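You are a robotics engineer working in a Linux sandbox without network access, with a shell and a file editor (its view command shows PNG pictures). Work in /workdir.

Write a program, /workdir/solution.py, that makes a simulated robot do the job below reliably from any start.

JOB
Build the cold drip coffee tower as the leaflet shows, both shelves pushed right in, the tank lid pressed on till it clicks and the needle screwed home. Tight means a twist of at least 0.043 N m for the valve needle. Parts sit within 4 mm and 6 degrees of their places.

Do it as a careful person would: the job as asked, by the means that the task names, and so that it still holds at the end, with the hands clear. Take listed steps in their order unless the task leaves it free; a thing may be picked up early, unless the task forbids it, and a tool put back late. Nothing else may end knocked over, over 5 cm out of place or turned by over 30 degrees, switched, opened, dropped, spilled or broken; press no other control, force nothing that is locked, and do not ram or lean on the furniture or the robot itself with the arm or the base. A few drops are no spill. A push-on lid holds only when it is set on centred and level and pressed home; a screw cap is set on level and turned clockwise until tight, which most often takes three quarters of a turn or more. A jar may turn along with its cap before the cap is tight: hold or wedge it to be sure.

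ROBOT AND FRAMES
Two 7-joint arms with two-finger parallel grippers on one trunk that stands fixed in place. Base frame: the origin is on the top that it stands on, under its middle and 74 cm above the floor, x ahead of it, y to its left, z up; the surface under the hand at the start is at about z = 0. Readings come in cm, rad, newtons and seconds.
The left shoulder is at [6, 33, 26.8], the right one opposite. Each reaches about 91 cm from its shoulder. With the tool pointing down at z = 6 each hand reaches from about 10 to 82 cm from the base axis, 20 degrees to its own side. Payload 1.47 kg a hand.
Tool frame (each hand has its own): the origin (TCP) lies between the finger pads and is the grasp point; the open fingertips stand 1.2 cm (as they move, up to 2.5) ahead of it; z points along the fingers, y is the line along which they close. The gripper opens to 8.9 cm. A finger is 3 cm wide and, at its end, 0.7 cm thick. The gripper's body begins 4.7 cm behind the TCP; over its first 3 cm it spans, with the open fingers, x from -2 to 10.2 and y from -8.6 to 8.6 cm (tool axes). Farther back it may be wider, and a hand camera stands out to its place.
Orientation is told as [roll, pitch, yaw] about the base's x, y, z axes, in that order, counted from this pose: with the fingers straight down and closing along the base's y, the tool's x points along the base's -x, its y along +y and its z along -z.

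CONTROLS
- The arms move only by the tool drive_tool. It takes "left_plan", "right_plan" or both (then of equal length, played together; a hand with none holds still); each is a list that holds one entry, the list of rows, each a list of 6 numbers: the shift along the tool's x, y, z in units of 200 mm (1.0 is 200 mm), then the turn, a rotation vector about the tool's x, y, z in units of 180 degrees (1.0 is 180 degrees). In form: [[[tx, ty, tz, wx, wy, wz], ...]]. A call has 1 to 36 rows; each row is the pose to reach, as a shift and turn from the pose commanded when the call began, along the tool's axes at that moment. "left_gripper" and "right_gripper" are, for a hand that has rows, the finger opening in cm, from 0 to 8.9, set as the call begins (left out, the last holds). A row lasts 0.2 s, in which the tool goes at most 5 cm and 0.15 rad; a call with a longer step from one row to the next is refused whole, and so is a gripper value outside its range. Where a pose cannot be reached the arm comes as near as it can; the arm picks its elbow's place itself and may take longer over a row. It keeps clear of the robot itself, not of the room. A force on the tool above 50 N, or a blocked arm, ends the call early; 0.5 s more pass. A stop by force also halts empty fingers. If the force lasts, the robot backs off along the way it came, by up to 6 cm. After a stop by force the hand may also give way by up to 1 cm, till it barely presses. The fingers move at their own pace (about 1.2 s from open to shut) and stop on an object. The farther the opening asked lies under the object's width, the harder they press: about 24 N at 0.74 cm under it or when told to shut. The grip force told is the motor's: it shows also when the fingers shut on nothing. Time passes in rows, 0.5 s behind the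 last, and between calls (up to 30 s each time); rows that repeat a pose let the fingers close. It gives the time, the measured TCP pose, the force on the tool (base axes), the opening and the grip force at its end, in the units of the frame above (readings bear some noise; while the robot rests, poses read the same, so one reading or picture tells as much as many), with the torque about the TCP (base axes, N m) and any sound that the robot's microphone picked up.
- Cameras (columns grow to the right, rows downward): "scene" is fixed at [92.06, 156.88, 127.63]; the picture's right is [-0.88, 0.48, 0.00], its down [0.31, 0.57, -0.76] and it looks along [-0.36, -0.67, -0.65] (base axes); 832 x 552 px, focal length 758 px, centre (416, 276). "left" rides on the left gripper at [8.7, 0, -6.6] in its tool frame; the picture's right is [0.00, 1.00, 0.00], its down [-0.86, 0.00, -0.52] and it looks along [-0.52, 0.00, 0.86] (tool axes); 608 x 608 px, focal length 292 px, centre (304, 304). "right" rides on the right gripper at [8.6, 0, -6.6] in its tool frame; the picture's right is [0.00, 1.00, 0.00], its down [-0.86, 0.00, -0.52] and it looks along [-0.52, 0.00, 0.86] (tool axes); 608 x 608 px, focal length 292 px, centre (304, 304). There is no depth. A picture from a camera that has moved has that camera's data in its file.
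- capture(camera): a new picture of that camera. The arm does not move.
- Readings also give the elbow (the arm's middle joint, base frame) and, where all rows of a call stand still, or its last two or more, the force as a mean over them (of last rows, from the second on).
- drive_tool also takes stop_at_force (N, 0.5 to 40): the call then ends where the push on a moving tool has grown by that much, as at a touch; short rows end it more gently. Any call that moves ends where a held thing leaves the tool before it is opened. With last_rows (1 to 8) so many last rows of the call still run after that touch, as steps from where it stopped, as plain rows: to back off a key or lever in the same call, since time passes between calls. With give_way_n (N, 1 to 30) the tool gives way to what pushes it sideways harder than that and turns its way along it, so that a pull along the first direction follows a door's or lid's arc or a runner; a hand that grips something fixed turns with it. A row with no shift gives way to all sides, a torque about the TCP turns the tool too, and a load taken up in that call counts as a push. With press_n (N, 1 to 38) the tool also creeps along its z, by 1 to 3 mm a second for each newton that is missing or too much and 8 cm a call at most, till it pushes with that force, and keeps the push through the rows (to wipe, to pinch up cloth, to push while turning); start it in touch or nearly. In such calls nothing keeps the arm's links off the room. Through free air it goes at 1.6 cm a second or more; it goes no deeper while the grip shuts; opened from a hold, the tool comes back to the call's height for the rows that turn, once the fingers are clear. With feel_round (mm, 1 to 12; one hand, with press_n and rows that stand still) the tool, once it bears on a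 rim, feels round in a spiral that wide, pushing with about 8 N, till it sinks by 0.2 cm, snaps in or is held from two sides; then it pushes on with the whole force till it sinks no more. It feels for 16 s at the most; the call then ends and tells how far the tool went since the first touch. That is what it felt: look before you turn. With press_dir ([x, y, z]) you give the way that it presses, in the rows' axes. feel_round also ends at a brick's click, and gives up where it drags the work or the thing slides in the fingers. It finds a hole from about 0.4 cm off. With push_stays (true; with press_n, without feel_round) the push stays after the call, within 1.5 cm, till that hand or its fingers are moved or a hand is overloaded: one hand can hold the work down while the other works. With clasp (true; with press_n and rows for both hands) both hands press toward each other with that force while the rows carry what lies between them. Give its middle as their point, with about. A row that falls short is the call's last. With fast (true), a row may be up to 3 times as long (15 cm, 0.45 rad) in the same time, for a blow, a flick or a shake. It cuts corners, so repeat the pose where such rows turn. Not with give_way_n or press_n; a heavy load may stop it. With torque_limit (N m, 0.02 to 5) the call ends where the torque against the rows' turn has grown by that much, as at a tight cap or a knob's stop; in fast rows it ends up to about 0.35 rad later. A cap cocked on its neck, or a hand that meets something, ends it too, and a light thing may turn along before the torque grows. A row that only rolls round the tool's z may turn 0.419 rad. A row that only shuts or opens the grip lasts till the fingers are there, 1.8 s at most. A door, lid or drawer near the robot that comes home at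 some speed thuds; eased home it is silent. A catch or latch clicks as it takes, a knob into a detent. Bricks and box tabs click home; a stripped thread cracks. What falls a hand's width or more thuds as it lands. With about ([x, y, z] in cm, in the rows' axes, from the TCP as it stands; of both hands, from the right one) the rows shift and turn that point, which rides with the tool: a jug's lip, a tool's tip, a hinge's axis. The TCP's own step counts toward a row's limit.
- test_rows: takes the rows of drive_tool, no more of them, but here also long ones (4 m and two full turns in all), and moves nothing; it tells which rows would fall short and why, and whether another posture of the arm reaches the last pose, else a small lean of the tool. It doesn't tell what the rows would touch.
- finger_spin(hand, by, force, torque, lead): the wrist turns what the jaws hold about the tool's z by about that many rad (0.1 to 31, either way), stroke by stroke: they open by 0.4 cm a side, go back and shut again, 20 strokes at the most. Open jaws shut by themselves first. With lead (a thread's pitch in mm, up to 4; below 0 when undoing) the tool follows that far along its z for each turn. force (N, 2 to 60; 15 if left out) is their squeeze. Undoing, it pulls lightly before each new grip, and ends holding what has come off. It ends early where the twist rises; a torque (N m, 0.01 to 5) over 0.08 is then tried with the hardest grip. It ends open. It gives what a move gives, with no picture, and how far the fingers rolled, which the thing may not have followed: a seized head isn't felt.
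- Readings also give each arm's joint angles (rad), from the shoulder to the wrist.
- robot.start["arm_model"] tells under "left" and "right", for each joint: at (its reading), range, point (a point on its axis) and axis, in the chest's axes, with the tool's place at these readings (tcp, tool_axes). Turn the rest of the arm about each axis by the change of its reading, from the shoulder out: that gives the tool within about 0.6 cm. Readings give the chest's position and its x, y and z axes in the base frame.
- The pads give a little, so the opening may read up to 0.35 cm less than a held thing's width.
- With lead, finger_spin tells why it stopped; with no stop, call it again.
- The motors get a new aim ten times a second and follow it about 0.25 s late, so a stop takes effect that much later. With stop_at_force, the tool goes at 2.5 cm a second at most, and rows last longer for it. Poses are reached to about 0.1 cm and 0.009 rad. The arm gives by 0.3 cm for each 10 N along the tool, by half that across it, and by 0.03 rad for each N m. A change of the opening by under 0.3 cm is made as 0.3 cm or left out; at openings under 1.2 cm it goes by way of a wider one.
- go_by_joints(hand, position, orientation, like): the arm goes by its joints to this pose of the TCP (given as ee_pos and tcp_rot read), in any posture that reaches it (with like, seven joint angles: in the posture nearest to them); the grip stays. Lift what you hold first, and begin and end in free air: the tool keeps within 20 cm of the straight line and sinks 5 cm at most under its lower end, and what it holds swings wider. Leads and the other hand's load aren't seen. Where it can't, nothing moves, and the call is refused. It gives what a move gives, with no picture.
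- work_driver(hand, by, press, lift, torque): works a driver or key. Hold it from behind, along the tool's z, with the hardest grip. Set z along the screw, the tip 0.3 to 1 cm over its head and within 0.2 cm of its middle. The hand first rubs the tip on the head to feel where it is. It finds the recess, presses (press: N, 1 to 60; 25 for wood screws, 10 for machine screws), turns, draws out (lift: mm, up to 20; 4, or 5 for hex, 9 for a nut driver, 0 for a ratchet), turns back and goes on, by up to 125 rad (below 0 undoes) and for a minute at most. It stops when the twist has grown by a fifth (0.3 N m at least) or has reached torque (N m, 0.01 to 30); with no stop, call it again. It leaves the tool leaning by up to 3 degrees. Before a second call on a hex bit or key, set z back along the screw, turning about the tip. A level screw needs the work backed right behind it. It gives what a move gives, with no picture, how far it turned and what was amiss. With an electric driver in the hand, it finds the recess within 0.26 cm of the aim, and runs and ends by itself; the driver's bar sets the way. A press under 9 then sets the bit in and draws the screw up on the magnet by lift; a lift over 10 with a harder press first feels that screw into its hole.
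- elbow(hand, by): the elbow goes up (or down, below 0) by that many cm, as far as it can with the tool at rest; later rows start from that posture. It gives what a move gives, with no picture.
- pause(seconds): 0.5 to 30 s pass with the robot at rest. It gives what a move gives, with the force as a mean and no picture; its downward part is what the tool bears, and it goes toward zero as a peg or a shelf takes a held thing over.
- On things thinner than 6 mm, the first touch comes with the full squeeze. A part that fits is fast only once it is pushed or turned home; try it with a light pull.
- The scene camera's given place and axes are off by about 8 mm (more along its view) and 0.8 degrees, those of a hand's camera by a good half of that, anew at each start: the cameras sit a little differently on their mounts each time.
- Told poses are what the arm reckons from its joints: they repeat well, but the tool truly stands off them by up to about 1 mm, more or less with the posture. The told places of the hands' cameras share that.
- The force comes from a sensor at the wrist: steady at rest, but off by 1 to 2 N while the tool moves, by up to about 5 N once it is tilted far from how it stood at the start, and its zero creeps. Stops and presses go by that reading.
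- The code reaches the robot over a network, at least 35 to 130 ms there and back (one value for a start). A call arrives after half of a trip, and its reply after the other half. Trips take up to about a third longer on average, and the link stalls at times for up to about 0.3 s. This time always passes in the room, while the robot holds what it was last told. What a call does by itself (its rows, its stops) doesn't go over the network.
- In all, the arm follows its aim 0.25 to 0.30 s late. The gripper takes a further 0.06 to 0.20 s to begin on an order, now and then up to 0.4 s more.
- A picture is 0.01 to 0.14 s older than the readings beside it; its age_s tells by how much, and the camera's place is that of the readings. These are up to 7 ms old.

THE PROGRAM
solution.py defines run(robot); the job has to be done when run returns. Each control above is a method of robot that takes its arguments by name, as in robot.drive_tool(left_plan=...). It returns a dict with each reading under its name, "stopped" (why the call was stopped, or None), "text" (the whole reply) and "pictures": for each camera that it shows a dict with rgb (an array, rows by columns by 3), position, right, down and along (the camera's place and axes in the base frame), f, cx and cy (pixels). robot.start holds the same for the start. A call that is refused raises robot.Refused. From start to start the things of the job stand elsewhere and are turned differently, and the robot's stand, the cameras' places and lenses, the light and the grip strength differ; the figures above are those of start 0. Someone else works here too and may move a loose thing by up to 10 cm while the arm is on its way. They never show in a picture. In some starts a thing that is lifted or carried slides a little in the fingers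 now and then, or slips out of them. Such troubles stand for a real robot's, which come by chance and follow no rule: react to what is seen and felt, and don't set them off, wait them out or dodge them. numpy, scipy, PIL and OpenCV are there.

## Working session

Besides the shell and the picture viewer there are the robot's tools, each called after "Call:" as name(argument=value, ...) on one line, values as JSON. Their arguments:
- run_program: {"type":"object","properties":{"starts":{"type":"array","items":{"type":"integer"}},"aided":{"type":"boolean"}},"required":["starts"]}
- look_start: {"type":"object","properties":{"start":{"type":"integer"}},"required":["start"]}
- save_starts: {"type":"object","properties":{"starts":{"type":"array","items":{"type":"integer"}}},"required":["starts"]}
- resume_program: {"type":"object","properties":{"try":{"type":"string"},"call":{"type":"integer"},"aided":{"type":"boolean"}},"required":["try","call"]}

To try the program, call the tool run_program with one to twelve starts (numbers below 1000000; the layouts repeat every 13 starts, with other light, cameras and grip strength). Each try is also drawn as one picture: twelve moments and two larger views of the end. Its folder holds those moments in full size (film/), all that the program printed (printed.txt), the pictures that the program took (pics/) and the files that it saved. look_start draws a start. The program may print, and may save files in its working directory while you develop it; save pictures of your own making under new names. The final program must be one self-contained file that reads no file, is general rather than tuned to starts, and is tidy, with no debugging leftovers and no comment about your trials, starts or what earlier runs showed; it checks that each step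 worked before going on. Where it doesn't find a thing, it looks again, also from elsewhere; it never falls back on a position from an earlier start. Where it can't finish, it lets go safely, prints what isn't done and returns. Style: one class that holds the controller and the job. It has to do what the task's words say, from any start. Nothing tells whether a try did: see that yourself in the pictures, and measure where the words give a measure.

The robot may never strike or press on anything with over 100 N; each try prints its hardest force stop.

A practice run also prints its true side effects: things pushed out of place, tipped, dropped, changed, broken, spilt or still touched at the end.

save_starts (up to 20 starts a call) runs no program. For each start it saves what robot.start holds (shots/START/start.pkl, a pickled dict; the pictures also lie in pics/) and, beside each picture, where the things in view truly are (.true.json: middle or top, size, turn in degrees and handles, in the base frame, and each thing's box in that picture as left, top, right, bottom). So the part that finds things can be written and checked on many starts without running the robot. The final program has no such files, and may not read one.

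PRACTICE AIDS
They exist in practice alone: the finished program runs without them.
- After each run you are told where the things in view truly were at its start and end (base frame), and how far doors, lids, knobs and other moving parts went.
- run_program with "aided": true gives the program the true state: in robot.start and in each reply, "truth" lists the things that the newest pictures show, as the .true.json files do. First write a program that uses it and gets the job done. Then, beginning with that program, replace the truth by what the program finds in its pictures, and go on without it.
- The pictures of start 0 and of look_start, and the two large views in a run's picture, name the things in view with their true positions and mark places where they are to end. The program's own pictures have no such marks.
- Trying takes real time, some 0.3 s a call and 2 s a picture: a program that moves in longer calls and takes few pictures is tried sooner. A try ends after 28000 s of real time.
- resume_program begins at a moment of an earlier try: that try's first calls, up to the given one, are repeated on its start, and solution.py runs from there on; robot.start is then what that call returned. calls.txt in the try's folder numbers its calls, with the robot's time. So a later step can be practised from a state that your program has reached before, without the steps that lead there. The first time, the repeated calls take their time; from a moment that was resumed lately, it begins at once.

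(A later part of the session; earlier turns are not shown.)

```bash
cd /workdir; sed -n 700,964p dev/job.py
```

```text
        if name in SEATS:
            support, depth = SEATS[name]
            return frame(self.things[support][:3, 3] + UP * (height_of(support) - depth))
        return self.things["base"] @ frame((UPRIGHTS[name], 0, 0.9) if name in UPRIGHTS else UP * SHELVES[name])

    def is_placed(self, name):
        play = (0.35, 0.35, 0.8 if name in UPRIGHTS else 0.35)
        return name in self.things and np.all(np.abs(self.things[name] - self.place_of(name))[:3, 3] < play)

    def stack(self, name):
        """Sets a round part into the one below it; the needle is let go a little short of its thread."""
        (support, depth), short = SEATS[name], 1.1 * (name == "needle")
        if name == "collar" and abs(self.hold[0, 2]) > 0.15:
            raise OutOfReach("it needs another grip")
        yaws = yaw_of(self.things["base"]) - yaw_of(np.linalg.inv(self.hold)) + TURNS[::6 if name in BETWEEN else 1]
        top = max(self.things[part][2, 3] + height_of(part) for part in self.built)
        place, view = self.line_up([standing(self.place_of(name)[:3, 3] + short * UP, yaw) for yaw in yaws],
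                                   depth - short, top, 0 if short else 6, self.neighbours(name))
        self.check_support(view, support, [0.15, 0.15, 0, 0, 0, 0])
        place[:3, 3] = self.place_of(name)[:3, 3]
        self.lower(shifted(place, short * UP), depth - short, 0.3 if short else 0.11)
        self.let_go(self.width + 1.0)
        self.things[name] = place
        self.back_out()

    def seen_in_place(self, name, slack):
        """Measures a part of the tower from new viewpoints; tells whether it is there."""
        top = self.things[name][:3, 3] + UP * height_of(name)
        return any(self.refit(view, name, slack) for yaws in (TURNS[:6], TURNS[6:])
                   for view in self.view_point(top, 26, top[2] + 4, yaws))

    def check_seat(self, name):
        slacks = {"upright": [0.2, 0.2, 0.3, 0, 0, 0.02], "shelf": [0.1, 0.3, 0.05, 0, 0, 0.02]}
        slack = slacks.get(kind_of(name), [0.3, 0.3, 0.3, 0, 0, 0])
        if not self.refit(self.look(), name, slack) and not self.seen_in_place(name, slack):
            self.astray[name] = self.things.pop(name)
            raise RuntimeError("it is not to be seen in its place")
        if not self.is_placed(name):
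            raise RuntimeError("it does not sit right")

    def plant(self, name, support="base"):
        """Stands an upright in its slot of the base, or back in the parts block."""
        places = [self.place_of(name)] if support == "base" else self.free_slots(name)
        place, view = self.line_up(places, SLOT_DEPTH, height_of(support), 0, [support])
        slot = np.linalg.inv(self.things[support]) @ place
        self.check_support(view, support, [0.05, 0.05, 0, 0, 0, 0.002])
        try:
            self.lower(self.things[support] @ slot, SLOT_DEPTH)
        except RuntimeError:
            if self.held:
                self.feel_slide(self.things[support] @ slot @ frame((0, 2.6, SLOT_DEPTH)))
            raise
        self.let_go(self.width + 1.8)
        self.things[name], self.ways_out = self.things[support] @ slot, []
        self.line(self.aim @ frame(-7 * UP))

    def slide(self, name):
        """Pushes a shelf into the slots of the uprights, a little higher or lower where it sticks."""
        base = self.things["base"]
        inward = base[:3, 1]
        route = self.shelf_route(base, name, self.hold)
        if route[0][:3, 2] @ inward < 0:
            raise OutOfReach("it needs another grip")
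        self.go([route], GRIPS["shelf"][0], self.built)
        self.check_hold(self.look())
        out, _, goal = self.shelf_route(base, name, self.hold)
        self.line(shifted(goal, -6.8 * inward))
        self.ways_out = [out]
        if self.line(shifted(goal, -4.3 * inward), step=0.3, stop_at_force=4):
            raise RuntimeError("it does not go between the uprights")
        error = self.settle(shifted(goal, -4.3 * inward))
        for rise in (0, 0.08, -0.08, 0.16, -0.16):
            goal = error @ self.shelf_route(base, name, self.hold)[-1]
            self.line(shifted(self.aim, UP * (goal[2, 3] + rise - self.aim[2, 3])))
            self.line(shifted(goal, rise * UP + 0.25 * inward), step=0.12, stop_at_force=4)
            self.check_hold(self.look())
            self.note("slid", rise, (np.linalg.inv(base) @ self.measured() @ self.hold)[:3, 3], self.reading("ft_force") @ base[:3, :3])
            if (np.linalg.inv(base) @ self.measured() @ self.hold)[1, 3] > -0.1:
                break
            self.line(shifted(self.aim, -0.8 * inward), step=0.2)
        else:
            raise RuntimeError("it sticks in the slots")
        self.let_go(4.5)
        self.things[name], self.ways_out = base @ frame(UP * (SHELVES[name] - 0.03)), []
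        self.line(shifted(self.aim, 1.5 * UP - 5 * inward))

    def clicked(self):
        return "snap" in self.sounds or "click" in self.sounds

    def press_lid(self):
        """Presses the lid on with the shut fingers, harder each time, till it has clicked."""
        if self.clicked():
            return
        self.grip(0)
        touches = [tool_pose(self.things["lid"][:3, 3] + UP * (1.6 + tip_length(0)), yaw) for yaw in TURNS]
        touch = touches[self.go([[shifted(pose, 3 * UP), pose] for pose in touches], 0, ["lid"])]
        self.ways_out = [self.aim]
        self.line(shifted(touch, 0.7 * UP))
        self.line(shifted(touch, -0.6 * UP), step=0.1, stop_at_force=3)
        for force in (10, 16, 22, 30, 38):
            if not self.clicked():
                self.call("drive_tool", **{f"{self.hand}_plan": [[[0] * 6] * 4]}, press_n=force)
        self.aims[self.hand] = self.measured()
        self.back_out()
        if not self.clicked():
            raise RuntimeError("it did not click")

    def measure_needle(self):
        """Measures the needle's head, starting from the lid, which may have shifted with its shelf."""
        view = self.look()
        if self.refit(view, "lid", [0.5, 0.5, 0, 0, 0, 0], 0.8):
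            self.things["needle"][:2, 3] = self.things["lid"][:2, 3]
        self.check_support(view, "needle", [0.1, 0.1, 0.3, 0, 0, 0])

    def screw_needle(self):
        """Screws the needle home in short strokes, pressing so that the tank holds against the twist."""
        self.grip(4.0)
        level = self.things["lid"][2, 3] + 1.6 + 0.9 + tip_length(GRIPS["needle"][0])
        axis = self.things["needle"][:3, 3] * [1, 1, 0] + UP * level
        routes = [[tool_pose(axis + 3 * UP, yaw)] + [tool_pose(axis, yaw + turn) for turn in (0, 0.7, 0, -0.7)]
                  for yaw in TURNS]
        yaw = TURNS[self.go(routes, 4.0, ["needle", "lid"])]
        self.ways_out = [self.aim]
        self.measure_needle()
        axis[:2] = self.things["needle"][:2, 3]
        if self.line(tool_pose(axis, yaw), step=0.3, stop_at_force=4):
            raise RuntimeError("the fingers do not go round its head")
        aside, inward, seated, twists = np.zeros(3), self.things["base"][:3, 1], False, [0.0]
        for _ in range(45):
            self.line(tool_pose(axis, yaw + 0.7))
            if abs(self.grip(0) - GRIPS["needle"][0]) > 0.45:
                self.grip(3.6)
                raise RuntimeError("its head is not between the fingers")
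            self.line(tool_pose(axis + aside - UP * (0.8 if seated else 0.35), yaw - 0.7), hold=3)
            push, twist = self.reading("ft_force"), self.reading("torque")[2]
            self.line(tool_pose(axis + aside, yaw - 0.7), opening=3.6, hold=3)
            push, twist = push - self.reading("ft_force"), twist - self.reading("torque")[2]
            self.note("stroke", seated, aside @ self.things["base"][:3, :3], push @ self.things["base"][:3, :3], twist)
            twists += [twist] * seated
            if np.mean(twists[-2:]) > AMPLE_TWIST or len(twists) > 7:
                break
            seated = bool(twist > 0.028)
            # The hand is kept bearing lightly inward, so that the strokes do not work the shelf out.
            aside = np.clip(aside + 0.04 * (push + 0.4 * inward) * [1, 1, 0], -0.25, 0.25)
        self.back_out()
        home = self.things["needle"][2, 3] = self.things["lid"][2, 3] + 1.6 - 7.0
        self.measure_needle()
        if self.things["needle"][2, 3] > home + 0.35:
            raise RuntimeError("it is not home")
        if np.convolve(twists, (0.5, 0.5)).max() < LEAST_TWIST:
            raise RuntimeError("it did not come tight")

    def shelf_is_in(self, name, play):
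        """Looks from the front at whether a shelf stands out by less than `play` at both uprights."""
        base, yaws = self.things["base"], TURNS
        for _ in range(3):
            views = self.view_point(apply(base, (0, -3.5, SHELVES[name])), 27, SHELVES[name] + 3, yaws)
            if views and self.refit(views[0], name, [0.2, 0.4, 0.02, 0, 0, 0.05]):
                place = np.linalg.inv(base) @ self.things[name]
                self.note("shelf", name, place)
                return place[1, 3] - 5.2 * abs(yaw_of(place)) > -play
            yaws = self.other_yaws()
        return False

    def push_shelves(self):
        """Takes a shelf that has worked loose by its tab, which squares it, and pushes it back in."""
        base = self.things["base"]
        inward = base[:3, 1]
        for name, level in SHELVES.items():
            if self.shelf_is_in(name, 0.2):
                continue
            self.grip(4.5)
            grasps = [base @ tool_pose((0, -3.8, level + 0.9), side * np.pi / 2, -side * lean)
                      @ frame((1.5 * side, 0, -tip_length(GRIPS["shelf"][0])))
                      for side in (1, -1) for lean in (0.4, 0.6, 0.85)]
            grasp = grasps[self.go([[shifted(pose, UP - 4 * inward), pose] for pose in grasps], 4.5, [name])]
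            self.ways_out = [self.aim]
            if not self.line(grasp, step=0.5, hold=2, stop_at_force=4):
                self.grip(0)
                self.line(shifted(grasp, 0.6 * inward), step=0.1, stop_at_force=5)
                self.grip(4.5)
            self.back_out()
            self.things[name] = self.place_of(name)
            if not self.shelf_is_in(name, 0.4):
                raise RuntimeError(f"the {name} is not right in")

    def assemble(self, name):
        """Takes a part to its place; after a mishap it looks again, takes a new grip or seeks the part."""
        for attempt in range(12):
            try:
                if name in self.astray:
                    self.hunt(name, self.astray[name])
                if not self.is_placed(name):
                    if not self.held:
                        if name == "carafe" and attempt:
                            self.sound_carafe()
                        self.pick(name)
                    if self.lay is not None and name in SEATS:
                        self.set_down(self.hand)
                        continue
                    (self.stack if name in SEATS else self.plant if name in UPRIGHTS else self.slide)(name)
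                self.check_seat(name)
                self.built.append(name)
                return
            except RuntimeError as trouble:
                print(f"{name}: {trouble}")
                hopeless = isinstance(trouble, OutOfReach) and (self.held is None or name not in UPRIGHTS)
            try:
                self.back_out()
                if self.held and (hopeless or attempt % 2):
                    self.set_down(self.hand)
                elif not self.held and hopeless and attempt and name in self.things:
                    if attempt % 2:
                        self.fetch(name)
                    else:
                        self.astray[name] = self.things[name]
            except RuntimeError as trouble:
                print(f"{name}: {trouble}")
        raise RuntimeError(f"the {name} is not in its place")

    def persist(self, subject, step):
        """Does a step, anew after a mishap."""
        for _ in range(3):
            try:
                for name, last in list(self.astray.items()):
                    self.hunt(name, last)
                return step()
            except RuntimeError as trouble:
                print(f"{subject}: {trouble}")
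            self.back_out()
            if self.held:
                self.set_down(self.hand)
        raise RuntimeError(f"the work on the {subject} failed")

    def build(self):
        views = self.survey()
        for _ in range(3):
            if not self.persist("base", self.make_room):
                break
            views = []
        self.measure_base(views)
        for name in ORDER:
            self.sounds = ""
            self.assemble(name)
            if name == "lid":
                self.persist(name, self.press_lid)
        self.persist("needle", self.screw_needle)
        self.persist("shelves", self.push_shelves)

    def put_away(self):
        """Puts down what the hand still holds and takes it clear."""
        for step in (self.back_out, lambda: self.held and self.set_down(self.hand), self.park):
            try:
                step()
            except (RuntimeError, self.robot.Refused) as trouble:
                print(f"clearing away: {trouble}")

    def work(self):
        try:
            self.build()
            print("The tower is built.")
        except Exception as trouble:
            missing = [name for name in ORDER if name not in self.built]
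            print(f"Not finished: {trouble}. Parts not in place: {', '.join(missing) or 'none'}.")
        self.put_away()
```

```bash
cd /workdir; cat dev/core.py
```

```text
import numpy as np
from scipy.spatial import ConvexHull
from scipy.spatial.transform import Rotation

UP = np.array([0.0, 0.0, 1.0])
TOOL_DOWN = np.diag([-1.0, 1.0, -1.0])
HANDS = ("left", "right")
FULL_OPEN = 8.9
TURNS = np.arange(12) * np.pi / 6
JOINT_BOUNDS = np.array([(-3.0, -1.2, -2.0, 0.3, -3.2, -1.7, -3.2), (3.0, 1.9, 2.0, 3.2, 3.2, 3.0, 3.2)])

MAST = np.array([(0, 0, 3, 6.0), (0, 0, 10, 5.0), (-9, 0, 11, 3.5)]
                + [(-1 - 19 * t, 0, 12 + 76 * t, 3.0) for t in np.linspace(0, 1.2, 20)])


def unit(v):
    v = np.asarray(v, float)
    return v / np.linalg.norm(v, axis=-1, keepdims=True)


def heading(angle):
    return np.array([np.cos(angle), np.sin(angle), 0.0])


def frame(position=(0, 0, 0), rotation=np.eye(3)):
    pose = np.eye(4)
    pose[:3, :3], pose[:3, 3] = rotation, position
    return pose


def spin(axis, angle):
    return Rotation.from_euler(axis, angle).as_matrix()


def standing(position, yaw=0.0):
    return frame(position, spin("z", yaw))


def tool_pose(position, yaw, lean=0.0):
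    """Fingers down, the camera toward yaw + pi; a positive lean lifts the camera's side."""
    return frame(position, spin("z", yaw) @ spin("y", lean) @ TOOL_DOWN)


def shifted(pose, offset):
    return frame(offset) @ pose


def apply(pose, points):
    return np.asarray(points, float) @ pose[:3, :3].T + pose[:3, 3]


def yaw_of(pose):
    return np.arctan2(pose[1, 0], pose[0, 0])


def tip_length(opening):
    """How far the fingertips stand ahead of the TCP."""
    return np.sqrt(5.5 ** 2 - (opening / 2 - 0.9) ** 2) - 3.0


def hand_balls(opening):
    """Spheres (x, y, z, radius) that cover the hand, in the tool frame."""
    half, tip = opening / 2, tip_length(opening)
    side = [(x, half + 0.45, tip - 0.6, 0.6) for x in (-0.95, 0, 0.95)]
    side += [(x, half + 0.75, tip - z, 0.85) for x in (-0.7, 0.7) for z in (1.8, 3.2, 4.6)]
    side += [(0, half + 2.5, tip - 6, 1.2), (0, 4.5 + 0.72 * half, -4.7 - 0.4 * half, 1.2),
             (0, 3, -6.8, 2.5), (0, 2.1, -10, 3.1)]
    middle = [(0, 0, -6.8, 2.5), (0, 0, -13.5, 4.4), (9.1, 0, -7.7, 2.0), (6.6, 0, -9.6, 0.9), (4.9, 0, -10.7, 0.9),
              (-4.2, 0.7, -9.4, 1.5), (-4.2, -0.7, -9.4, 1.5), (-4.2, 0, -11.2, 1.9)]
    return np.array(side + [(x, -y, z, r) for x, y, z, r in side] + middle)


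def solid(pose, centre, half, radius=0.0):
    """A box with half sizes `half`, widened by `radius` in its x-y plane."""
    return np.r_[apply(pose, centre), np.linalg.inv(pose[:3, :3]).T.ravel(), half, radius]


def distance_to(solids, points):
    """Signed distance from each point to the nearest solid."""
    points = np.asarray(points)
    nearest = np.full(points.shape[:-1], 1e3)
    for s in solids:
        d = np.abs((points - s[:3]) @ s[3:12].reshape(3, 3)) - s[12:15]
        flat = (np.hypot(np.maximum(d[..., 0], 0), np.maximum(d[..., 1], 0))
                + np.minimum(np.maximum(d[..., 0], d[..., 1]), 0) - s[15])
        nearest = np.minimum(nearest, np.hypot(np.maximum(flat, 0), np.maximum(d[..., 2], 0))
                             + np.minimum(np.maximum(flat, d[..., 2]), 0))
    return nearest


def ball_gap(a, b):
    """Least gap between two sets of spheres, for each posture."""
    a, b = a.astype(np.float32), b.astype(np.float32).swapaxes(-1, -2)
    squares = sum((a[..., k, None] - b[..., None, k, :]) ** 2 for k in range(3))
    return (np.sqrt(squares) - a[..., 3:] - b[..., 3:, :]).min(axis=(-1, -2))


class OutOfReach(RuntimeError):
    """The hand cannot get to where it is wanted."""


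class Core:
    def __init__(self, robot):
        self.robot = robot
        self.state = dict(robot.start)
        self.rng = np.random.default_rng(0)
        self.chains = {hand: self.read_chain(hand) for hand in HANDS}
        self.aims = {hand: self.measured(hand) for hand in HANDS}
        self.hand = "left"
        self.things = {}
        self.astray = {}
        self.held = self.hold = None
        self.load = np.zeros((0, 4))
        self.room = self.leeway = None
        self.shunned = []
        self.sounds = ""

    # ---- readings ----

    def call(self, control, **arguments):
        reply = getattr(self.robot, control)(**arguments)
        self.state.update(reply)
        self.sounds += str(reply.get("heard") or "")
        if reply.get("stopped"):
            self.aims[self.hand] = self.measured()
            if self.held and "left the tool" in reply["stopped"]:
                self.lose()
        return reply

    def lose(self):
        """Notes that the held thing is gone, and where to look for it."""
        self.astray[self.held] = self.measured() @ self.hold
        self.held, self.load = None, np.zeros((0, 4))
        raise RuntimeError("it slipped out of the fingers")

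    def reading(self, name, hand=None):
        return np.array(self.state[f"{hand or self.hand}_{name}"], float)

    def measured(self, hand=None):
        turn = Rotation.from_euler("xyz", self.reading("tcp_rot", hand)).as_matrix()
        return frame(self.reading("ee_pos", hand), turn @ TOOL_DOWN)

    @property
    def aim(self):
        return self.aims[self.hand]

    # ---- kinematics ----

    def read_chain(self, hand):
        model = self.state["arm_model"][hand]
        chest = frame(self.state["chest position"], np.transpose(self.state["chest axes"]))
        axes = unit(model["axis"]) @ chest[:3, :3].T
        tool = frame(model["tcp"], Rotation.from_matrix(np.transpose(model["tool_axes"])).as_matrix())
        low, high = np.clip(np.transpose(model["range"]), *JOINT_BOUNDS)
        return dict(at=np.array(model["at"]), low=low, high=high, axes=axes, tool=chest @ tool,
                    points=apply(chest, model["point"]), side=np.sign(axes[0, 2]),
                    cross=np.cross(np.eye(3), axes[:, None]))

    def forward(self, q, hand=None):
        """Tool poses, joint points and joint axes for an array of postures."""
        chain = self.chains[hand or self.hand]
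        change = (np.atleast_2d(q) - chain["at"])[..., None, None]
        cross = chain["cross"]
        turns = np.eye(3) + np.sin(change) * cross + (1 - np.cos(change)) * (cross @ cross)
        pose = np.tile(np.eye(4), (len(turns), 1, 1))
        points, axes = np.zeros((2, len(turns), 7, 3))
        for j in range(7):
            points[:, j] = pose[:, :3, :3] @ chain["points"][j] + pose[:, :3, 3]
            axes[:, j] = pose[:, :3, :3] @ chain["axes"][j]
            pose[:, :3, :3] = pose[:, :3, :3] @ turns[:, j]
            pose[:, :3, 3] = points[:, j] - pose[:, :3, :3] @ chain["points"][j]
        return pose @ chain["tool"], points, axes

    def inverse(self, goals, q, rounds):
        """Moves each posture by least joint motion to its goal; tells which got there."""
        chain = self.chains[self.hand]
        q = np.array(q, float)
        for _ in range(rounds):
            poses, points, axes = self.forward(q)
            turn = Rotation.from_matrix(goals[:, :3, :3] @ poses[:, :3, :3].transpose(0, 2, 1))
            error = np.c_[(goals[:, :3, 3] - poses[:, :3, 3]) / 25, turn.as_rotvec()]
            levers = np.cross(axes, poses[:, None, :3, 3] - points) / 25
            jacobian = np.concatenate([levers, axes], axis=2)
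            normal = jacobian.transpose(0, 2, 1) @ jacobian + 1e-3 * np.eye(6)
            step = (jacobian @ np.linalg.solve(normal, error[..., None]))[..., 0]
            q += step / np.maximum(1, np.abs(step).max(axis=1, keepdims=True) / 0.4)
            q[:, 4::2] = (q[:, 4::2] + np.pi) % (2 * np.pi) - np.pi
            q[:, :4] = np.clip(q[:, :4], chain["low"][:4], chain["high"][:4])
        inside = np.all((q > chain["low"] + 0.07) & (q < chain["high"] - 0.07), axis=1)
        return q, inside & (np.linalg.norm(error, axis=1) < 4e-3)

    def arm_balls(self, q, hand=None):
        """Tool poses, and spheres over the arm: seven up to the upper arm, the elbow, the rest."""
        poses, p, a = self.forward(q, hand)
        side = self.chains[hand or self.hand]["side"]
        shoulder, upper, elbow, wrist = p[:, 0], p[:, 2] - p[:, 0], p[:, 3], p[:, 4]
        fore, back = -side * a[:, 4], -poses[:, :3, 2]
        balls = [(shoulder - 22 * UP, 5.8), (shoulder - 15 * UP, 5.2), (shoulder - 8 * UP, 5.2),
                 (shoulder, 5.4), (shoulder + 7.5 * side * a[:, 1], 5.4),
                 (shoulder + 0.27 * upper + 6 * side * a[:, 1], 5.4),
                 (shoulder + 0.5 * upper + side * a[:, 1], 5.4), (shoulder + 0.75 * upper, 5.2),
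                 (elbow, 5.4), (elbow - 6.5 * side * a[:, 3], 5.4),
                 (wrist + 28 * fore - 4 * side * a[:, 3], 5.4), (wrist + 21 * fore, 5.0),
                 (wrist + 14 * fore, 5.0), (wrist + 7 * fore - 4 * side * a[:, 5], 4.5),
                 (wrist - 5 * side * a[:, 5], 4.8), (wrist + side * a[:, 5], 4.6),
                 (poses[:, :3, 3] + 24.5 * back, 5.0), (poses[:, :3, 3] + 18.5 * back, 4.2)]
        return poses, np.stack([np.c_[c, np.full(len(c), r)] for c, r in balls], axis=1)

    # ---- keeping clear ----

    def obstacles(self, without=()):
        return [s for name, pose in self.things.items() if name not in without
                for s in self.solids_of(name, pose)]

    def carried_balls(self, poses, opening):
        local = np.vstack([hand_balls(opening), self.load])
        centres = local[:, :3] @ poses[:, :3, :3].transpose(0, 2, 1) + poses[:, None, :3, 3]
        return np.concatenate([centres, np.broadcast_to(local[:, 3:], centres.shape[:2] + (1,))], axis=2)

    def hand_gap(self, poses, opening, near=()):
        """Gap between the hand with its load and all things but those that it works on."""
        balls = self.carried_balls(poses, opening)
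        return (distance_to(self.obstacles(near), balls[..., :3]) - balls[..., 3]).min(axis=1)

    def arm_gap(self, q, opening):
        """Gap between the arm and the things, the table, the walls and the rest of the robot."""
        other = HANDS[self.hand == "left"]
        other_pose, other_arm = self.arm_balls(self.reading("joint angles", other), other)
        other_hand = hand_balls(FULL_OPEN)
        fixed = np.vstack([MAST, other_arm[0], np.c_[apply(other_pose[0], other_hand[:, :3]), other_hand[:, 3]]])
        poses, arm = self.arm_balls(q)
        outer = np.concatenate([arm[:, 12:], self.carried_balls(poses, opening)], axis=1)
        links = arm[:, 6:]
        gaps = [(distance_to(self.obstacles(), arm[:, 4:, :3]) - arm[:, 4:, 3]).min(axis=1) - 0.5,
                (links[..., 2] - links[..., 3]).min(axis=1) - 1,
                ball_gap(links, fixed) - 1, ball_gap(outer, fixed) - 1, ball_gap(outer, arm[:, :8]) - 1.4]
        gaps += [20 * np.abs(q - posture).max(axis=1) - 3 for posture in self.shunned]
        gaps += [(leeway - balls[..., :2] @ self.room[:, :2].T - self.room[:, 2]).min(axis=(1, 2))
                 for balls, leeway in ((arm[:, 7:12], 2), (outer, self.leeway))]
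        return np.min(gaps, axis=0)

    def mark_room(self, oriented=True):
        """The walls are not measured, so the elbows keep to the hull of places that are surely free.

        The hand may go farther out ahead and, once the leaflet has been seen from close by, on all sides but its back.
        """
        spots = [chain["points"][0] + 11 * heading(a) for chain in self.chains.values() for a in TURNS]
        spots += [s[:3] + corner * s[12:15] @ s[3:12].reshape(3, 3).T
                  for s in self.obstacles([] if oriented else ["leaflet"])
                  for corner in np.array([(1, 1, 0), (1, -1, 0), (-1, 1, 0), (-1, -1, 0)])]
        spots += [self.robot.start[f"{hand}_ee_pos"] for hand in HANDS] + [(36, 38, 0), (36, -38, 0)]
        spots = np.array(spots)[:, :2]
        sides = ConvexHull(spots).equations
        backs = [heading(yaw_of(self.things["leaflet"]) + np.pi / 2 + skew)[:2]
                 for skew in (-0.2, 0, 0.2) if oriented and "leaflet" in self.things]
        self.room = np.vstack([sides, *[(*back, -max(spots @ back)) for back in backs]])
        self.leeway = np.r_[np.where(oriented | (sides[:, 0] > 0.1), 11, 4.5), np.full(len(backs), 4.5)]

    def choose(self, routes, opening, near=(), costs=0.0, least=0.3):
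        """Picks the best of some routes of tool poses; gives its index and first posture."""
        routes = np.array(routes)
        gaps = self.hand_gap(routes.reshape(-1, 4, 4), opening, near).reshape(routes.shape[:2]).min(axis=1)
        costs = costs + np.maximum(0, 2.5 - gaps) ** 2
        order = [i for i in np.argsort(costs) if gaps[i] > least]
        if not order:
            raise OutOfReach("there is no room for the hand")
        index, q = np.zeros(0, int), np.zeros((0, 7))
        for attempt in range(7):
            fresh = self.rng.choice(order[:12 * (attempt + 1)], 300 - len(index))
            index, q = np.r_[index, fresh], np.r_[q, self.guesses(routes[fresh, 0])]
            q, cost = self.postures(routes[index], q, opening)
            cost += costs[index]
            ranked = np.argsort(cost)
            best = ranked[0]
            if cost[best] < (2.5, 4, 6, 12, 12, 12, 50)[attempt] + costs[order[0]]:
                return index[best], q[best]
            kept = np.tile(ranked[:15], 10)
            index, q = index[kept], q[kept] + 0.3 * self.rng.normal(size=(150, 7)) * (np.arange(150) >= 15)[:, None]
        raise OutOfReach("no free posture reaches there")

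    def guesses(self, poses):
        """Random postures, some with the wrist turned over, from which to seek these poses."""
        chain = self.chains[self.hand]
        toward = poses[:, :2, 3] - chain["points"][0, :2]
        spread = self.rng.choice([0.15, 0.5, 1.0], (len(poses), 1)) * [1, 0.5, 1.2, 0.3, 1.4, 0.5, 0]
        q = [0, 0.1, 0, 1.8, 0, 1.2, 0] + spread * self.rng.normal(size=(len(poses), 7))
        q[:, 0] += chain["side"] * np.arctan2(toward[:, 1], toward[:, 0])
        q[1::4, 4:6] = self.rng.uniform((-3, -1), (3, 0), (len(q[1::4]), 2))
        q[::10] = self.reading("joint angles")
        return q

    def postures(self, routes, guesses, opening):
        """The posture near each guess at which its route begins, and the cost of going on from there."""
        chain, now = self.chains[self.hand], self.reading("joint angles")
        first, good = self.inverse(routes[:, 0], guesses, 30)
        q, cost = first.copy(), np.where(good, 0.0, 1e4)
        for poses in routes.transpose(1, 0, 2, 3):
            alive = np.flatnonzero(cost < 1e4)
            if not len(alive):
                break
            moved, good = self.inverse(poses[alive], q[alive], 6)
            good &= np.abs(moved - q[alive]).max(axis=1) < 1.0
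            gap = self.arm_gap(moved, opening)
            slack = np.minimum(moved - chain["low"], chain["high"] - moved).min(axis=1)
            strain = (0.4 * np.maximum(0, 3.5 - gap) ** 2 + 100 * (gap < 0.8) + 8 * np.maximum(0, 0.4 - slack)
                      + 4 * np.maximum(0, 1.0 - moved[:, 3]) + 0.5 * np.abs(moved[:, [2, 4]]).sum(axis=1)
                      + 4 * np.maximum(0, 0.35 - np.abs(moved[:, 5])) + 4 * (moved[:, 5] < 0))
            cost[alive] = np.where(good, np.maximum(cost[alive], strain), 1e4)
            q[alive] = moved
        turned_over = first[:, 5] * now[5] < 0
        return first, cost + 0.15 * np.abs(first - now).sum(axis=1) + (8 if self.held else 2) * turned_over

    def gaps_along(self, a, b):
        """Tool poses and gaps along the straight way between two postures."""
        q = np.linspace(a, b, int(np.abs(b - a).max() / 0.04) + 2)
        opening = float(self.reading("opening"))
        poses = self.forward(q)[0]
        balls = self.carried_balls(poses, opening)
        return q, poses, np.min([self.arm_gap(q, opening) + 1, self.hand_gap(poses, opening),
                                 (balls[..., 2] - balls[..., 3]).min(axis=1) - 5.5], axis=0)

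    def find_way(self, start, goal, sway):
        """Postures with free straight ways between them, on which the tool tilts by `sway` at most."""
        ends = [min(2.5, gap - 0.2 * abs(gap)) for gap in (self.gaps_along(q, q)[2][0] for q in (start, goal))]
        ups = self.forward([start, goal])[0][:, 2, :3]
        sway += np.arccos(min(1, ups[0] @ ups[1])) / 2

        def reach(a, b):
            """How far the straight way from a to b is free."""
            q, poses, gaps = self.gaps_along(a, b)
            need = np.min([np.full(len(q), 2.5)] + [end + 5 * np.abs(q - at).max(axis=1)
                                                   for end, at in zip(ends, (start, goal))], axis=0)
            free = (gaps >= np.where(need > 0, need, need - 1)) & ((poses[:, 2, :3] @ ups.T).max(axis=1) > np.cos(sway))
            return b if free.all() else q[max(0, free.argmin() - 2)]

        def grow(tree, target):
            way = min(tree, key=lambda w: np.abs(w[-1] - target).sum())
            new = reach(way[-1], target)
            if np.abs(new - way[-1]).max() > 0.1 or new is target:
                tree.append(way + [new])
                return tree[-1]
            return None

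        if reach(start, goal) is goal:
            return [start, goal]
        trees, spread = ([[start]], [[goal]]), np.linspace(0.15, 1.1, 1200)[:, None]
        targets = start + (goal - start) * np.clip(self.rng.uniform(-0.3, 1.3, (len(spread), 1)), 0, 1)
        poses = self.forward(targets)[0]
        level = Rotation.from_rotvec(np.cross(poses[:, :3, :3] @ unit(ups.sum(axis=0)), UP))
        poses[::2, :3, :3] = (level.as_matrix() @ poses[:, :3, :3])[::2]
        poses[:, :3, 3] += spread * (self.rng.normal(size=(len(spread), 3)) * [16, 16, 10] + 10 * UP)
        targets, good = self.inverse(poses, targets + 0.6 * spread * self.rng.normal(size=targets.shape), 12)
        for attempt, target in enumerate(q for q in targets[good] if self.arm_gap(q[None], FULL_OPEN)[0] > 1.5):
            mine = grow(trees[attempt % 2], target)
            theirs = mine and grow(trees[1 - attempt % 2], mine[-1])
            if theirs and theirs[-1] is mine[-1]:
                way = theirs + mine[-2::-1] if attempt % 2 else mine + theirs[-2::-1]
                short = [0]
                while short[-1] < len(way) - 1:
                    short.append(next(j for j in range(len(way) - 1, short[-1], -1)
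                                      if j == short[-1] + 1 or reach(way[short[-1]], way[j]) is way[j]))
                return [way[j] for j in short]
        return None

    # ---- moving ----

    def travel(self, way):
        """Goes through postures in short legs, on which the robot takes no ways of its own; tells whether it could."""
        for a, b in zip(way, way[1:]):
            stride = np.array([1, 1, 1, 1, 1, 1, 1.6]) * (0.7 if min(a[5], b[5]) > 0.5 else 0.35)
            for q in np.linspace(a, b, int(np.abs((b - a) / stride).max()) + 2)[1:]:
                if not self.take_posture(q):
                    self.shunned.append(q)
                    return False
                planned, reached = self.arm_balls([q, self.reading("joint angles")])[1]
                if np.abs(reached - planned).max() > 5:
                    return False
        return True

    def take_posture(self, q):
        """Goes to a posture by the joints; tells whether the robot found a way."""
        pose = self.forward(q)[0][0]
        angles = Rotation.from_matrix(pose[:3, :3] @ TOOL_DOWN).as_euler("xyz")
        try:
            reply = self.call("go_by_joints", hand=self.hand, position=pose[:3, 3].tolist(),
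                              orientation=angles.tolist(), like=q.tolist())
        except self.robot.Refused:
            return False
        if reply["stopped"]:
            raise RuntimeError(f"the arm was stopped on its way: {reply['stopped']}")
        self.aims[self.hand] = pose
        return True

    def go(self, routes, opening, near=(), costs=0.0, least=0.3):
        """Goes round all known things to the first pose of the best route; gives that route's index."""
        costs, self.shunned = costs + np.zeros(len(routes)), []
        for sway in (0.3, 0.5, 1.9, 1.9, 1.9):
            index, posture = self.choose(routes, opening, near, costs, least)
            now = self.reading("joint angles")
            way = self.find_way(now, posture, 1.9 if now[5] * posture[5] < 0 else sway + 0.6 * (not self.held))
            if way and self.travel(way):
                return index
            costs[index] += 3
        raise OutOfReach("no free way leads there")

    def line(self, goal, step=3.0, opening=None, hold=0, **limits):
        """Drives the tool straight to a pose; tells whether one of the limits stopped it on the way."""
        while True:
            start = self.aim
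            change = np.linalg.inv(start) @ goal
            shift, turn = change[:3, 3], Rotation.from_matrix(change[:3, :3]).as_rotvec()
            count = int(max(np.linalg.norm(shift) / step, np.linalg.norm(turn) / min(0.12, step / 10))) + 1
            parts = np.minimum(np.arange(1, min(count + hold, 36) + 1) / count, 1)
            rows = np.outer(parts, np.r_[shift / 20, turn / np.pi])
            arguments = {f"{self.hand}_plan": [rows.tolist()], **limits}
            if opening is not None:
                arguments[f"{self.hand}_gripper"] = float(opening)
            reply = self.call("drive_tool", **arguments)
            stopped, done = reply["stopped"] or "", parts[-1]
            if "left the tool" in stopped:
                continue
            if "short by" in reply["text"] or stopped and not limits:
                self.aims[self.hand] = self.measured()
                raise (RuntimeError if stopped else OutOfReach)(f"the tool fell short of its pose {stopped}")
            if stopped:
                if "on the row's line" not in stopped or not shift.any():
                    return True
                done = (np.linalg.inv(start) @ self.measured())[:3, 3] @ shift / (shift @ shift)
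            self.aims[self.hand] = start @ frame(shift * done, Rotation.from_rotvec(turn * done).as_matrix())
            if stopped or done == 1:
                return bool(stopped)

    def grip(self, opening):
        self.line(self.aim, opening=opening)
        return float(self.reading("opening"))
```

```bash
cd /workdir; cat dev/build.py dev/dbg.py dev/full.py dev/slip.py; cat solution.py; ls runs | tail -15
```

```text
"""Merges core.py, see.py and job.py into one self-contained solution."""
import ast,re,sys
HEAD='''"""Builds the cold drip coffee tower.

Lengths are in cm. Each part is modelled as a stack of slabs; it is found by its colour and measured by
fitting the model's edges to the pictures of the hand's camera. One arm does the building, along ways that
are planned round the things found, and each step is checked by sight or touch before the next.
"""
from contextlib import suppress
from functools import lru_cache
from itertools import product

import cv2
import numpy as np
from scipy.spatial import ConvexHull
from scipy.spatial.transform import Rotation
'''
consts,funcs,inits,methods=[],[],[],[]
for fn in ('core','see','job'):
    src=open(f'/workdir/dev/{fn}.py').read(); lines=src.split('\n'); drop=set()
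    for n in ast.walk(ast.parse(src)):
        if isinstance(n,ast.Expr) and isinstance(n.value,ast.Call) and getattr(n.value.func,'attr','')=='note': drop|=set(range(n.lineno-1,n.end_lineno))
        if isinstance(n,ast.FunctionDef) and n.name=='note': drop|=set(range(n.lineno-1,n.end_lineno+1))
        if isinstance(n,(ast.Import,ast.ImportFrom)): drop|=set(range(n.lineno-1,n.end_lineno))
    src='\n'.join(l for i,l in enumerate(lines) if i not in drop)
    top,cls=re.split(r'^class (?:Core|See|Job)\b.*\n',src,flags=re.M)
    funcs.append(top.strip('\n'))
    m=re.match(r'    def __init__\(self, robot\):\n(.*?)\n\n(.*)',cls,flags=re.S)
    inits+=[l for l in m.group(1).split('\n') if 'super()' not in l]
    methods.append(m.group(2).strip('\n'))
titles=['geometry and the robot','the shapes of things, and how they look','how the parts are gripped and where they belong']
out=HEAD+'\n'+'\n\n\n'.join(f'# ---- {t} ----\n\n{f}' for t,f in zip(titles,funcs))
out+='\n\n\nclass TowerBuilder:\n    """Drives the robot through the whole job."""\n\n    def __init__(self, robot):\n'+'\n'.join(inits)+'\n\n'+'\n\n'.join(methods)
out+='\n\n\ndef run(robot):\n    TowerBuilder(robot).work()\n'
compile(out,'solution.py','exec')
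open(sys.argv[1] if len(sys.argv)>1 else '/workdir/solution.py','w').write(out)
print(len(out.split('\n')),'lines; longest',max(map(len,out.split('\n'))))
import resource,pickle,time,os,glob,traceback
import job
from job import *
np.set_printoptions(precision=2,suppress=True,linewidth=200)
def fmt(a):
    if isinstance(a,np.ndarray) and a.shape==(4,4): return f"[{a[0,3]:.2f} {a[1,3]:.2f} {a[2,3]:.2f} y{np.degrees(yaw_of(a)):.1f} t{np.degrees(np.arccos(min(1,abs(a[2,2])))):.1f}]"
    if isinstance(a,(float,np.floating)): return f"{a:.2f}"
    return str(a)
class Dbg(Job):
    ncall=0; loud=False
    def __init__(s,robot):
        Job.__init__(s,robot); job.print=s.say
    def note(s,*a):
        t=' '.join([f"#{s.ncall}",*map(fmt,a)])
        open('log.txt','a').write(t+'\n')
        if s.loud: print(t)
    def say(s,*a):
        s.note(*a)
        if not s.loud: print(' '.join([f"#{s.ncall}",*map(fmt,a)])[:170])
    def call(s,control,**a):
        before=s.reading('joint angles'); n=s.state.get('time')
        try: o=Job.call(s,control,**a)
        except (RuntimeError,s.robot.Refused) as e:
            s.ncall+=isinstance(e,RuntimeError); (s.note if 'no way' in str(e) else s.say)('CALL',control,str(e)[:150]); s.note('   from',before,'to',np.array(a.get('like',0))); raise
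        s.ncall+=1
        if control=='go_by_joints':
            q=s.reading('joint angles'); d=np.abs(s.arm_balls(q)[1]-s.arm_balls(np.array(a['like']))[1]).max()
            if o['stopped'] or d>5: s.say('GO off by',d,'from',before,'plan',np.array(a['like']),'got',q,o['stopped'])
        if control=='capture' and a['camera']=='scene': pickle.dump(o['pictures']['scene'],open('scene.pkl','wb'))
        elif control=='capture':
            h=a['camera']; pic=dict(o['pictures'][h]); pic.update(truth=o.get('truth'),tool=s.measured(h),opening=float(s.reading('opening',h)),hand=h,q=s.reading('joint angles',h),things=dict(s.things),held=s.held,hold=s.hold,mount=s.mounts[h])
            pic['rgb']=cv2.imencode('.png',np.ascontiguousarray(pic['rgb']))[1]
            pickle.dump(pic,open(f'v{s.ncall:03d}.pkl','wb'))
        x=s.extra()
        if any(w in x for w in('leant','heard: th','heard: cr','passed its limit','above','blocked','left the','short by')): s.say('!!',control,x)
        return o
    def extra(s):
        x=[l[:160] for l in s.state['text'].split('\n') if not l.startswith(('time','left_','right_','chest','left joints','right joints','hardest'))]
        return ' / '.join(x).replace('the force on the tool changed by as much as was asked; the commanded pose now lies on the row','FORCE')
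    def sh(s,tag=''):
        h=s.hand; o=s.state
        s.say(f"{tag} p{o[h+'_ee_pos']} e{s.measured()[:3,3]-s.aim[:3,3]} F{o[h+'_ft_force']} T{o[h+'_torque']} w{o[h+'_opening']} g{o[h+'_gripper_force']} {s.extra()}")
    def ts(s,*ks):
        tr=s.state.get('truth') or []
        if tr: s.note('   TRUE',' | '.join(f"{t['name'].split()[-1]} {t['centre'][:2]} z{t['foot_top_z']} y{t['yaw']} t{t['tilt']}" for t in tr if t['name'].split()[-1] in ks))
    def check_hold(s,view):
        s.ts(kind_of(s.held)); Job.check_hold(s,view); s.note('   belief',s.measured()@s.hold)
    def check_seat(s,name):
        try: Job.check_seat(s,name)
        finally: s.ts(kind_of(name))
    def save(s,name):
        d={k:v for k,v in s.__dict__.items() if k not in('robot','state')}
        pickle.dump(d,open(f'st_{name.replace(" ","")}.pkl','wb')); s.note('SAVED',name,s.state['time'])
    def restore(s,run,name):
        s.__dict__.update(pickle.load(open(f'/workdir/runs/{run}/st_{name.replace(" ","")}.pkl','rb')))
    def lose(s):
        s.say('LOST',s.held,s.measured()@s.hold); Job.lose(s)
    def hunt(s,name,last):
        try: Job.hunt(s,name,last)
        finally: s.ts(kind_of(name))
    def build(s):
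        try: Job.build(s)
        except (RuntimeError,s.robot.Refused): raise
        except Exception: s.note(traceback.format_exc()); print('BUG'); raise
    def assemble(s,name): s.save(name); Job.assemble(s,name)
    def shelf_is_in(s,name,play):
        r=Job.shelf_is_in(s,name,play); s.ts('shelf','tank','base','needle'); return r
    def screw_needle(s): s.save('screw'); Job.screw_needle(s)
    def rest(s,name):
        for n in ORDER[ORDER.index(name):]:
            s.sounds=''; s.assemble(n)
            if n=='lid': s.persist('lid',s.press_lid)
        s.persist('needle',s.screw_needle); s.persist('shelves',s.push_shelves); s.park()
    def attempt(s,f,*a):
        t=time.process_time()
        try: f(*a); s.say('DONE',f'cpu {time.process_time()-t:.0f} MB {resource.getrusage(0).ru_maxrss/1024:.0f}')
        except RuntimeError as e: s.say('GAVE UP',e,[x.name for x in traceback.extract_tb(e.__traceback__)[1:]])
import sys
sys.path.insert(0,'/workdir/dev')
from dbg import *
def run(robot):
    s=Dbg(robot); s.attempt(s.work)
import sys
sys.path.insert(0,'/workdir/dev')
from dbg import *
class Slip(Dbg):
    def plan(s,n):
        s.r=np.random.default_rng(int(abs(s.state['left_joint angles'][0]+s.state['right_joint angles'][1])*1e4)+int(s.state['pictures']['scene']['rgb'].sum()%1000))
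        s.slips={str(k):str(s.r.choice(['lift','carry'])) for k in s.r.choice(ORDER,n,replace=False)}; s.say('SLIPS',s.slips)
    def fall(s):
        name=s.held; del s.slips[name]; s.say('INJECT',name,s.measured()@s.hold); s.held=None
        s.line(shifted(s.aim,UP*.5+.5*heading(s.r.uniform(0,6.3))),opening=min(8.9,s.width+2.5),hold=3); s.held=name; s.lose()
    def back_out(s):
        if s.held and s.slips.get(s.held)=='lift' and s.ways_out:
            s.line(shifted(s.aim,UP*s.r.uniform(0,5))); s.fall()
        Dbg.back_out(s)
    def travel(s,way):
        if s.held and s.slips.get(s.held)=='carry':
            Dbg.travel(s,[way[0],way[0]+(way[1]-way[0])*s.r.uniform(.1,.7)]); s.fall()
        return Dbg.travel(s,way)
def run(robot):
    s=Slip(robot); s.plan(2); s.attempt(s.work)
import sys
sys.path.insert(0,'/workdir/dev')
from dbg import *
CASES={'073_start145':('first upright',132),'073_start146':('needle',520),'073_start149':('carafe',115)}
def run(robot):
    s=Dbg(robot); aims=dict(s.aims)
    run,(name,call)=min(CASES.items(),key=lambda c:abs(float(open(f'/workdir/runs/{c[0]}/calls.txt').read().split('\n')[c[1][1]-1].split()[1])-s.state['time']))
    s.restore(run,name); s.aims=aims; s.ncall=call; s.say(run,name)
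    last=s.things.pop(name); s.astray[name]=shifted(last,(s.measured()-last)[:3,3]*[1,1,0])
    s.attempt(s.assemble,name); s.ts(kind_of(name))
    if name=='carafe': s.attempt(s.assemble,'ring')
070_start143
070_start144
070_start146
070_start156
071_start156
072_start156
073_start107
073_start142
073_start145
073_start146
073_start149
073_start156
074_start145
075_start149
076_start146
```

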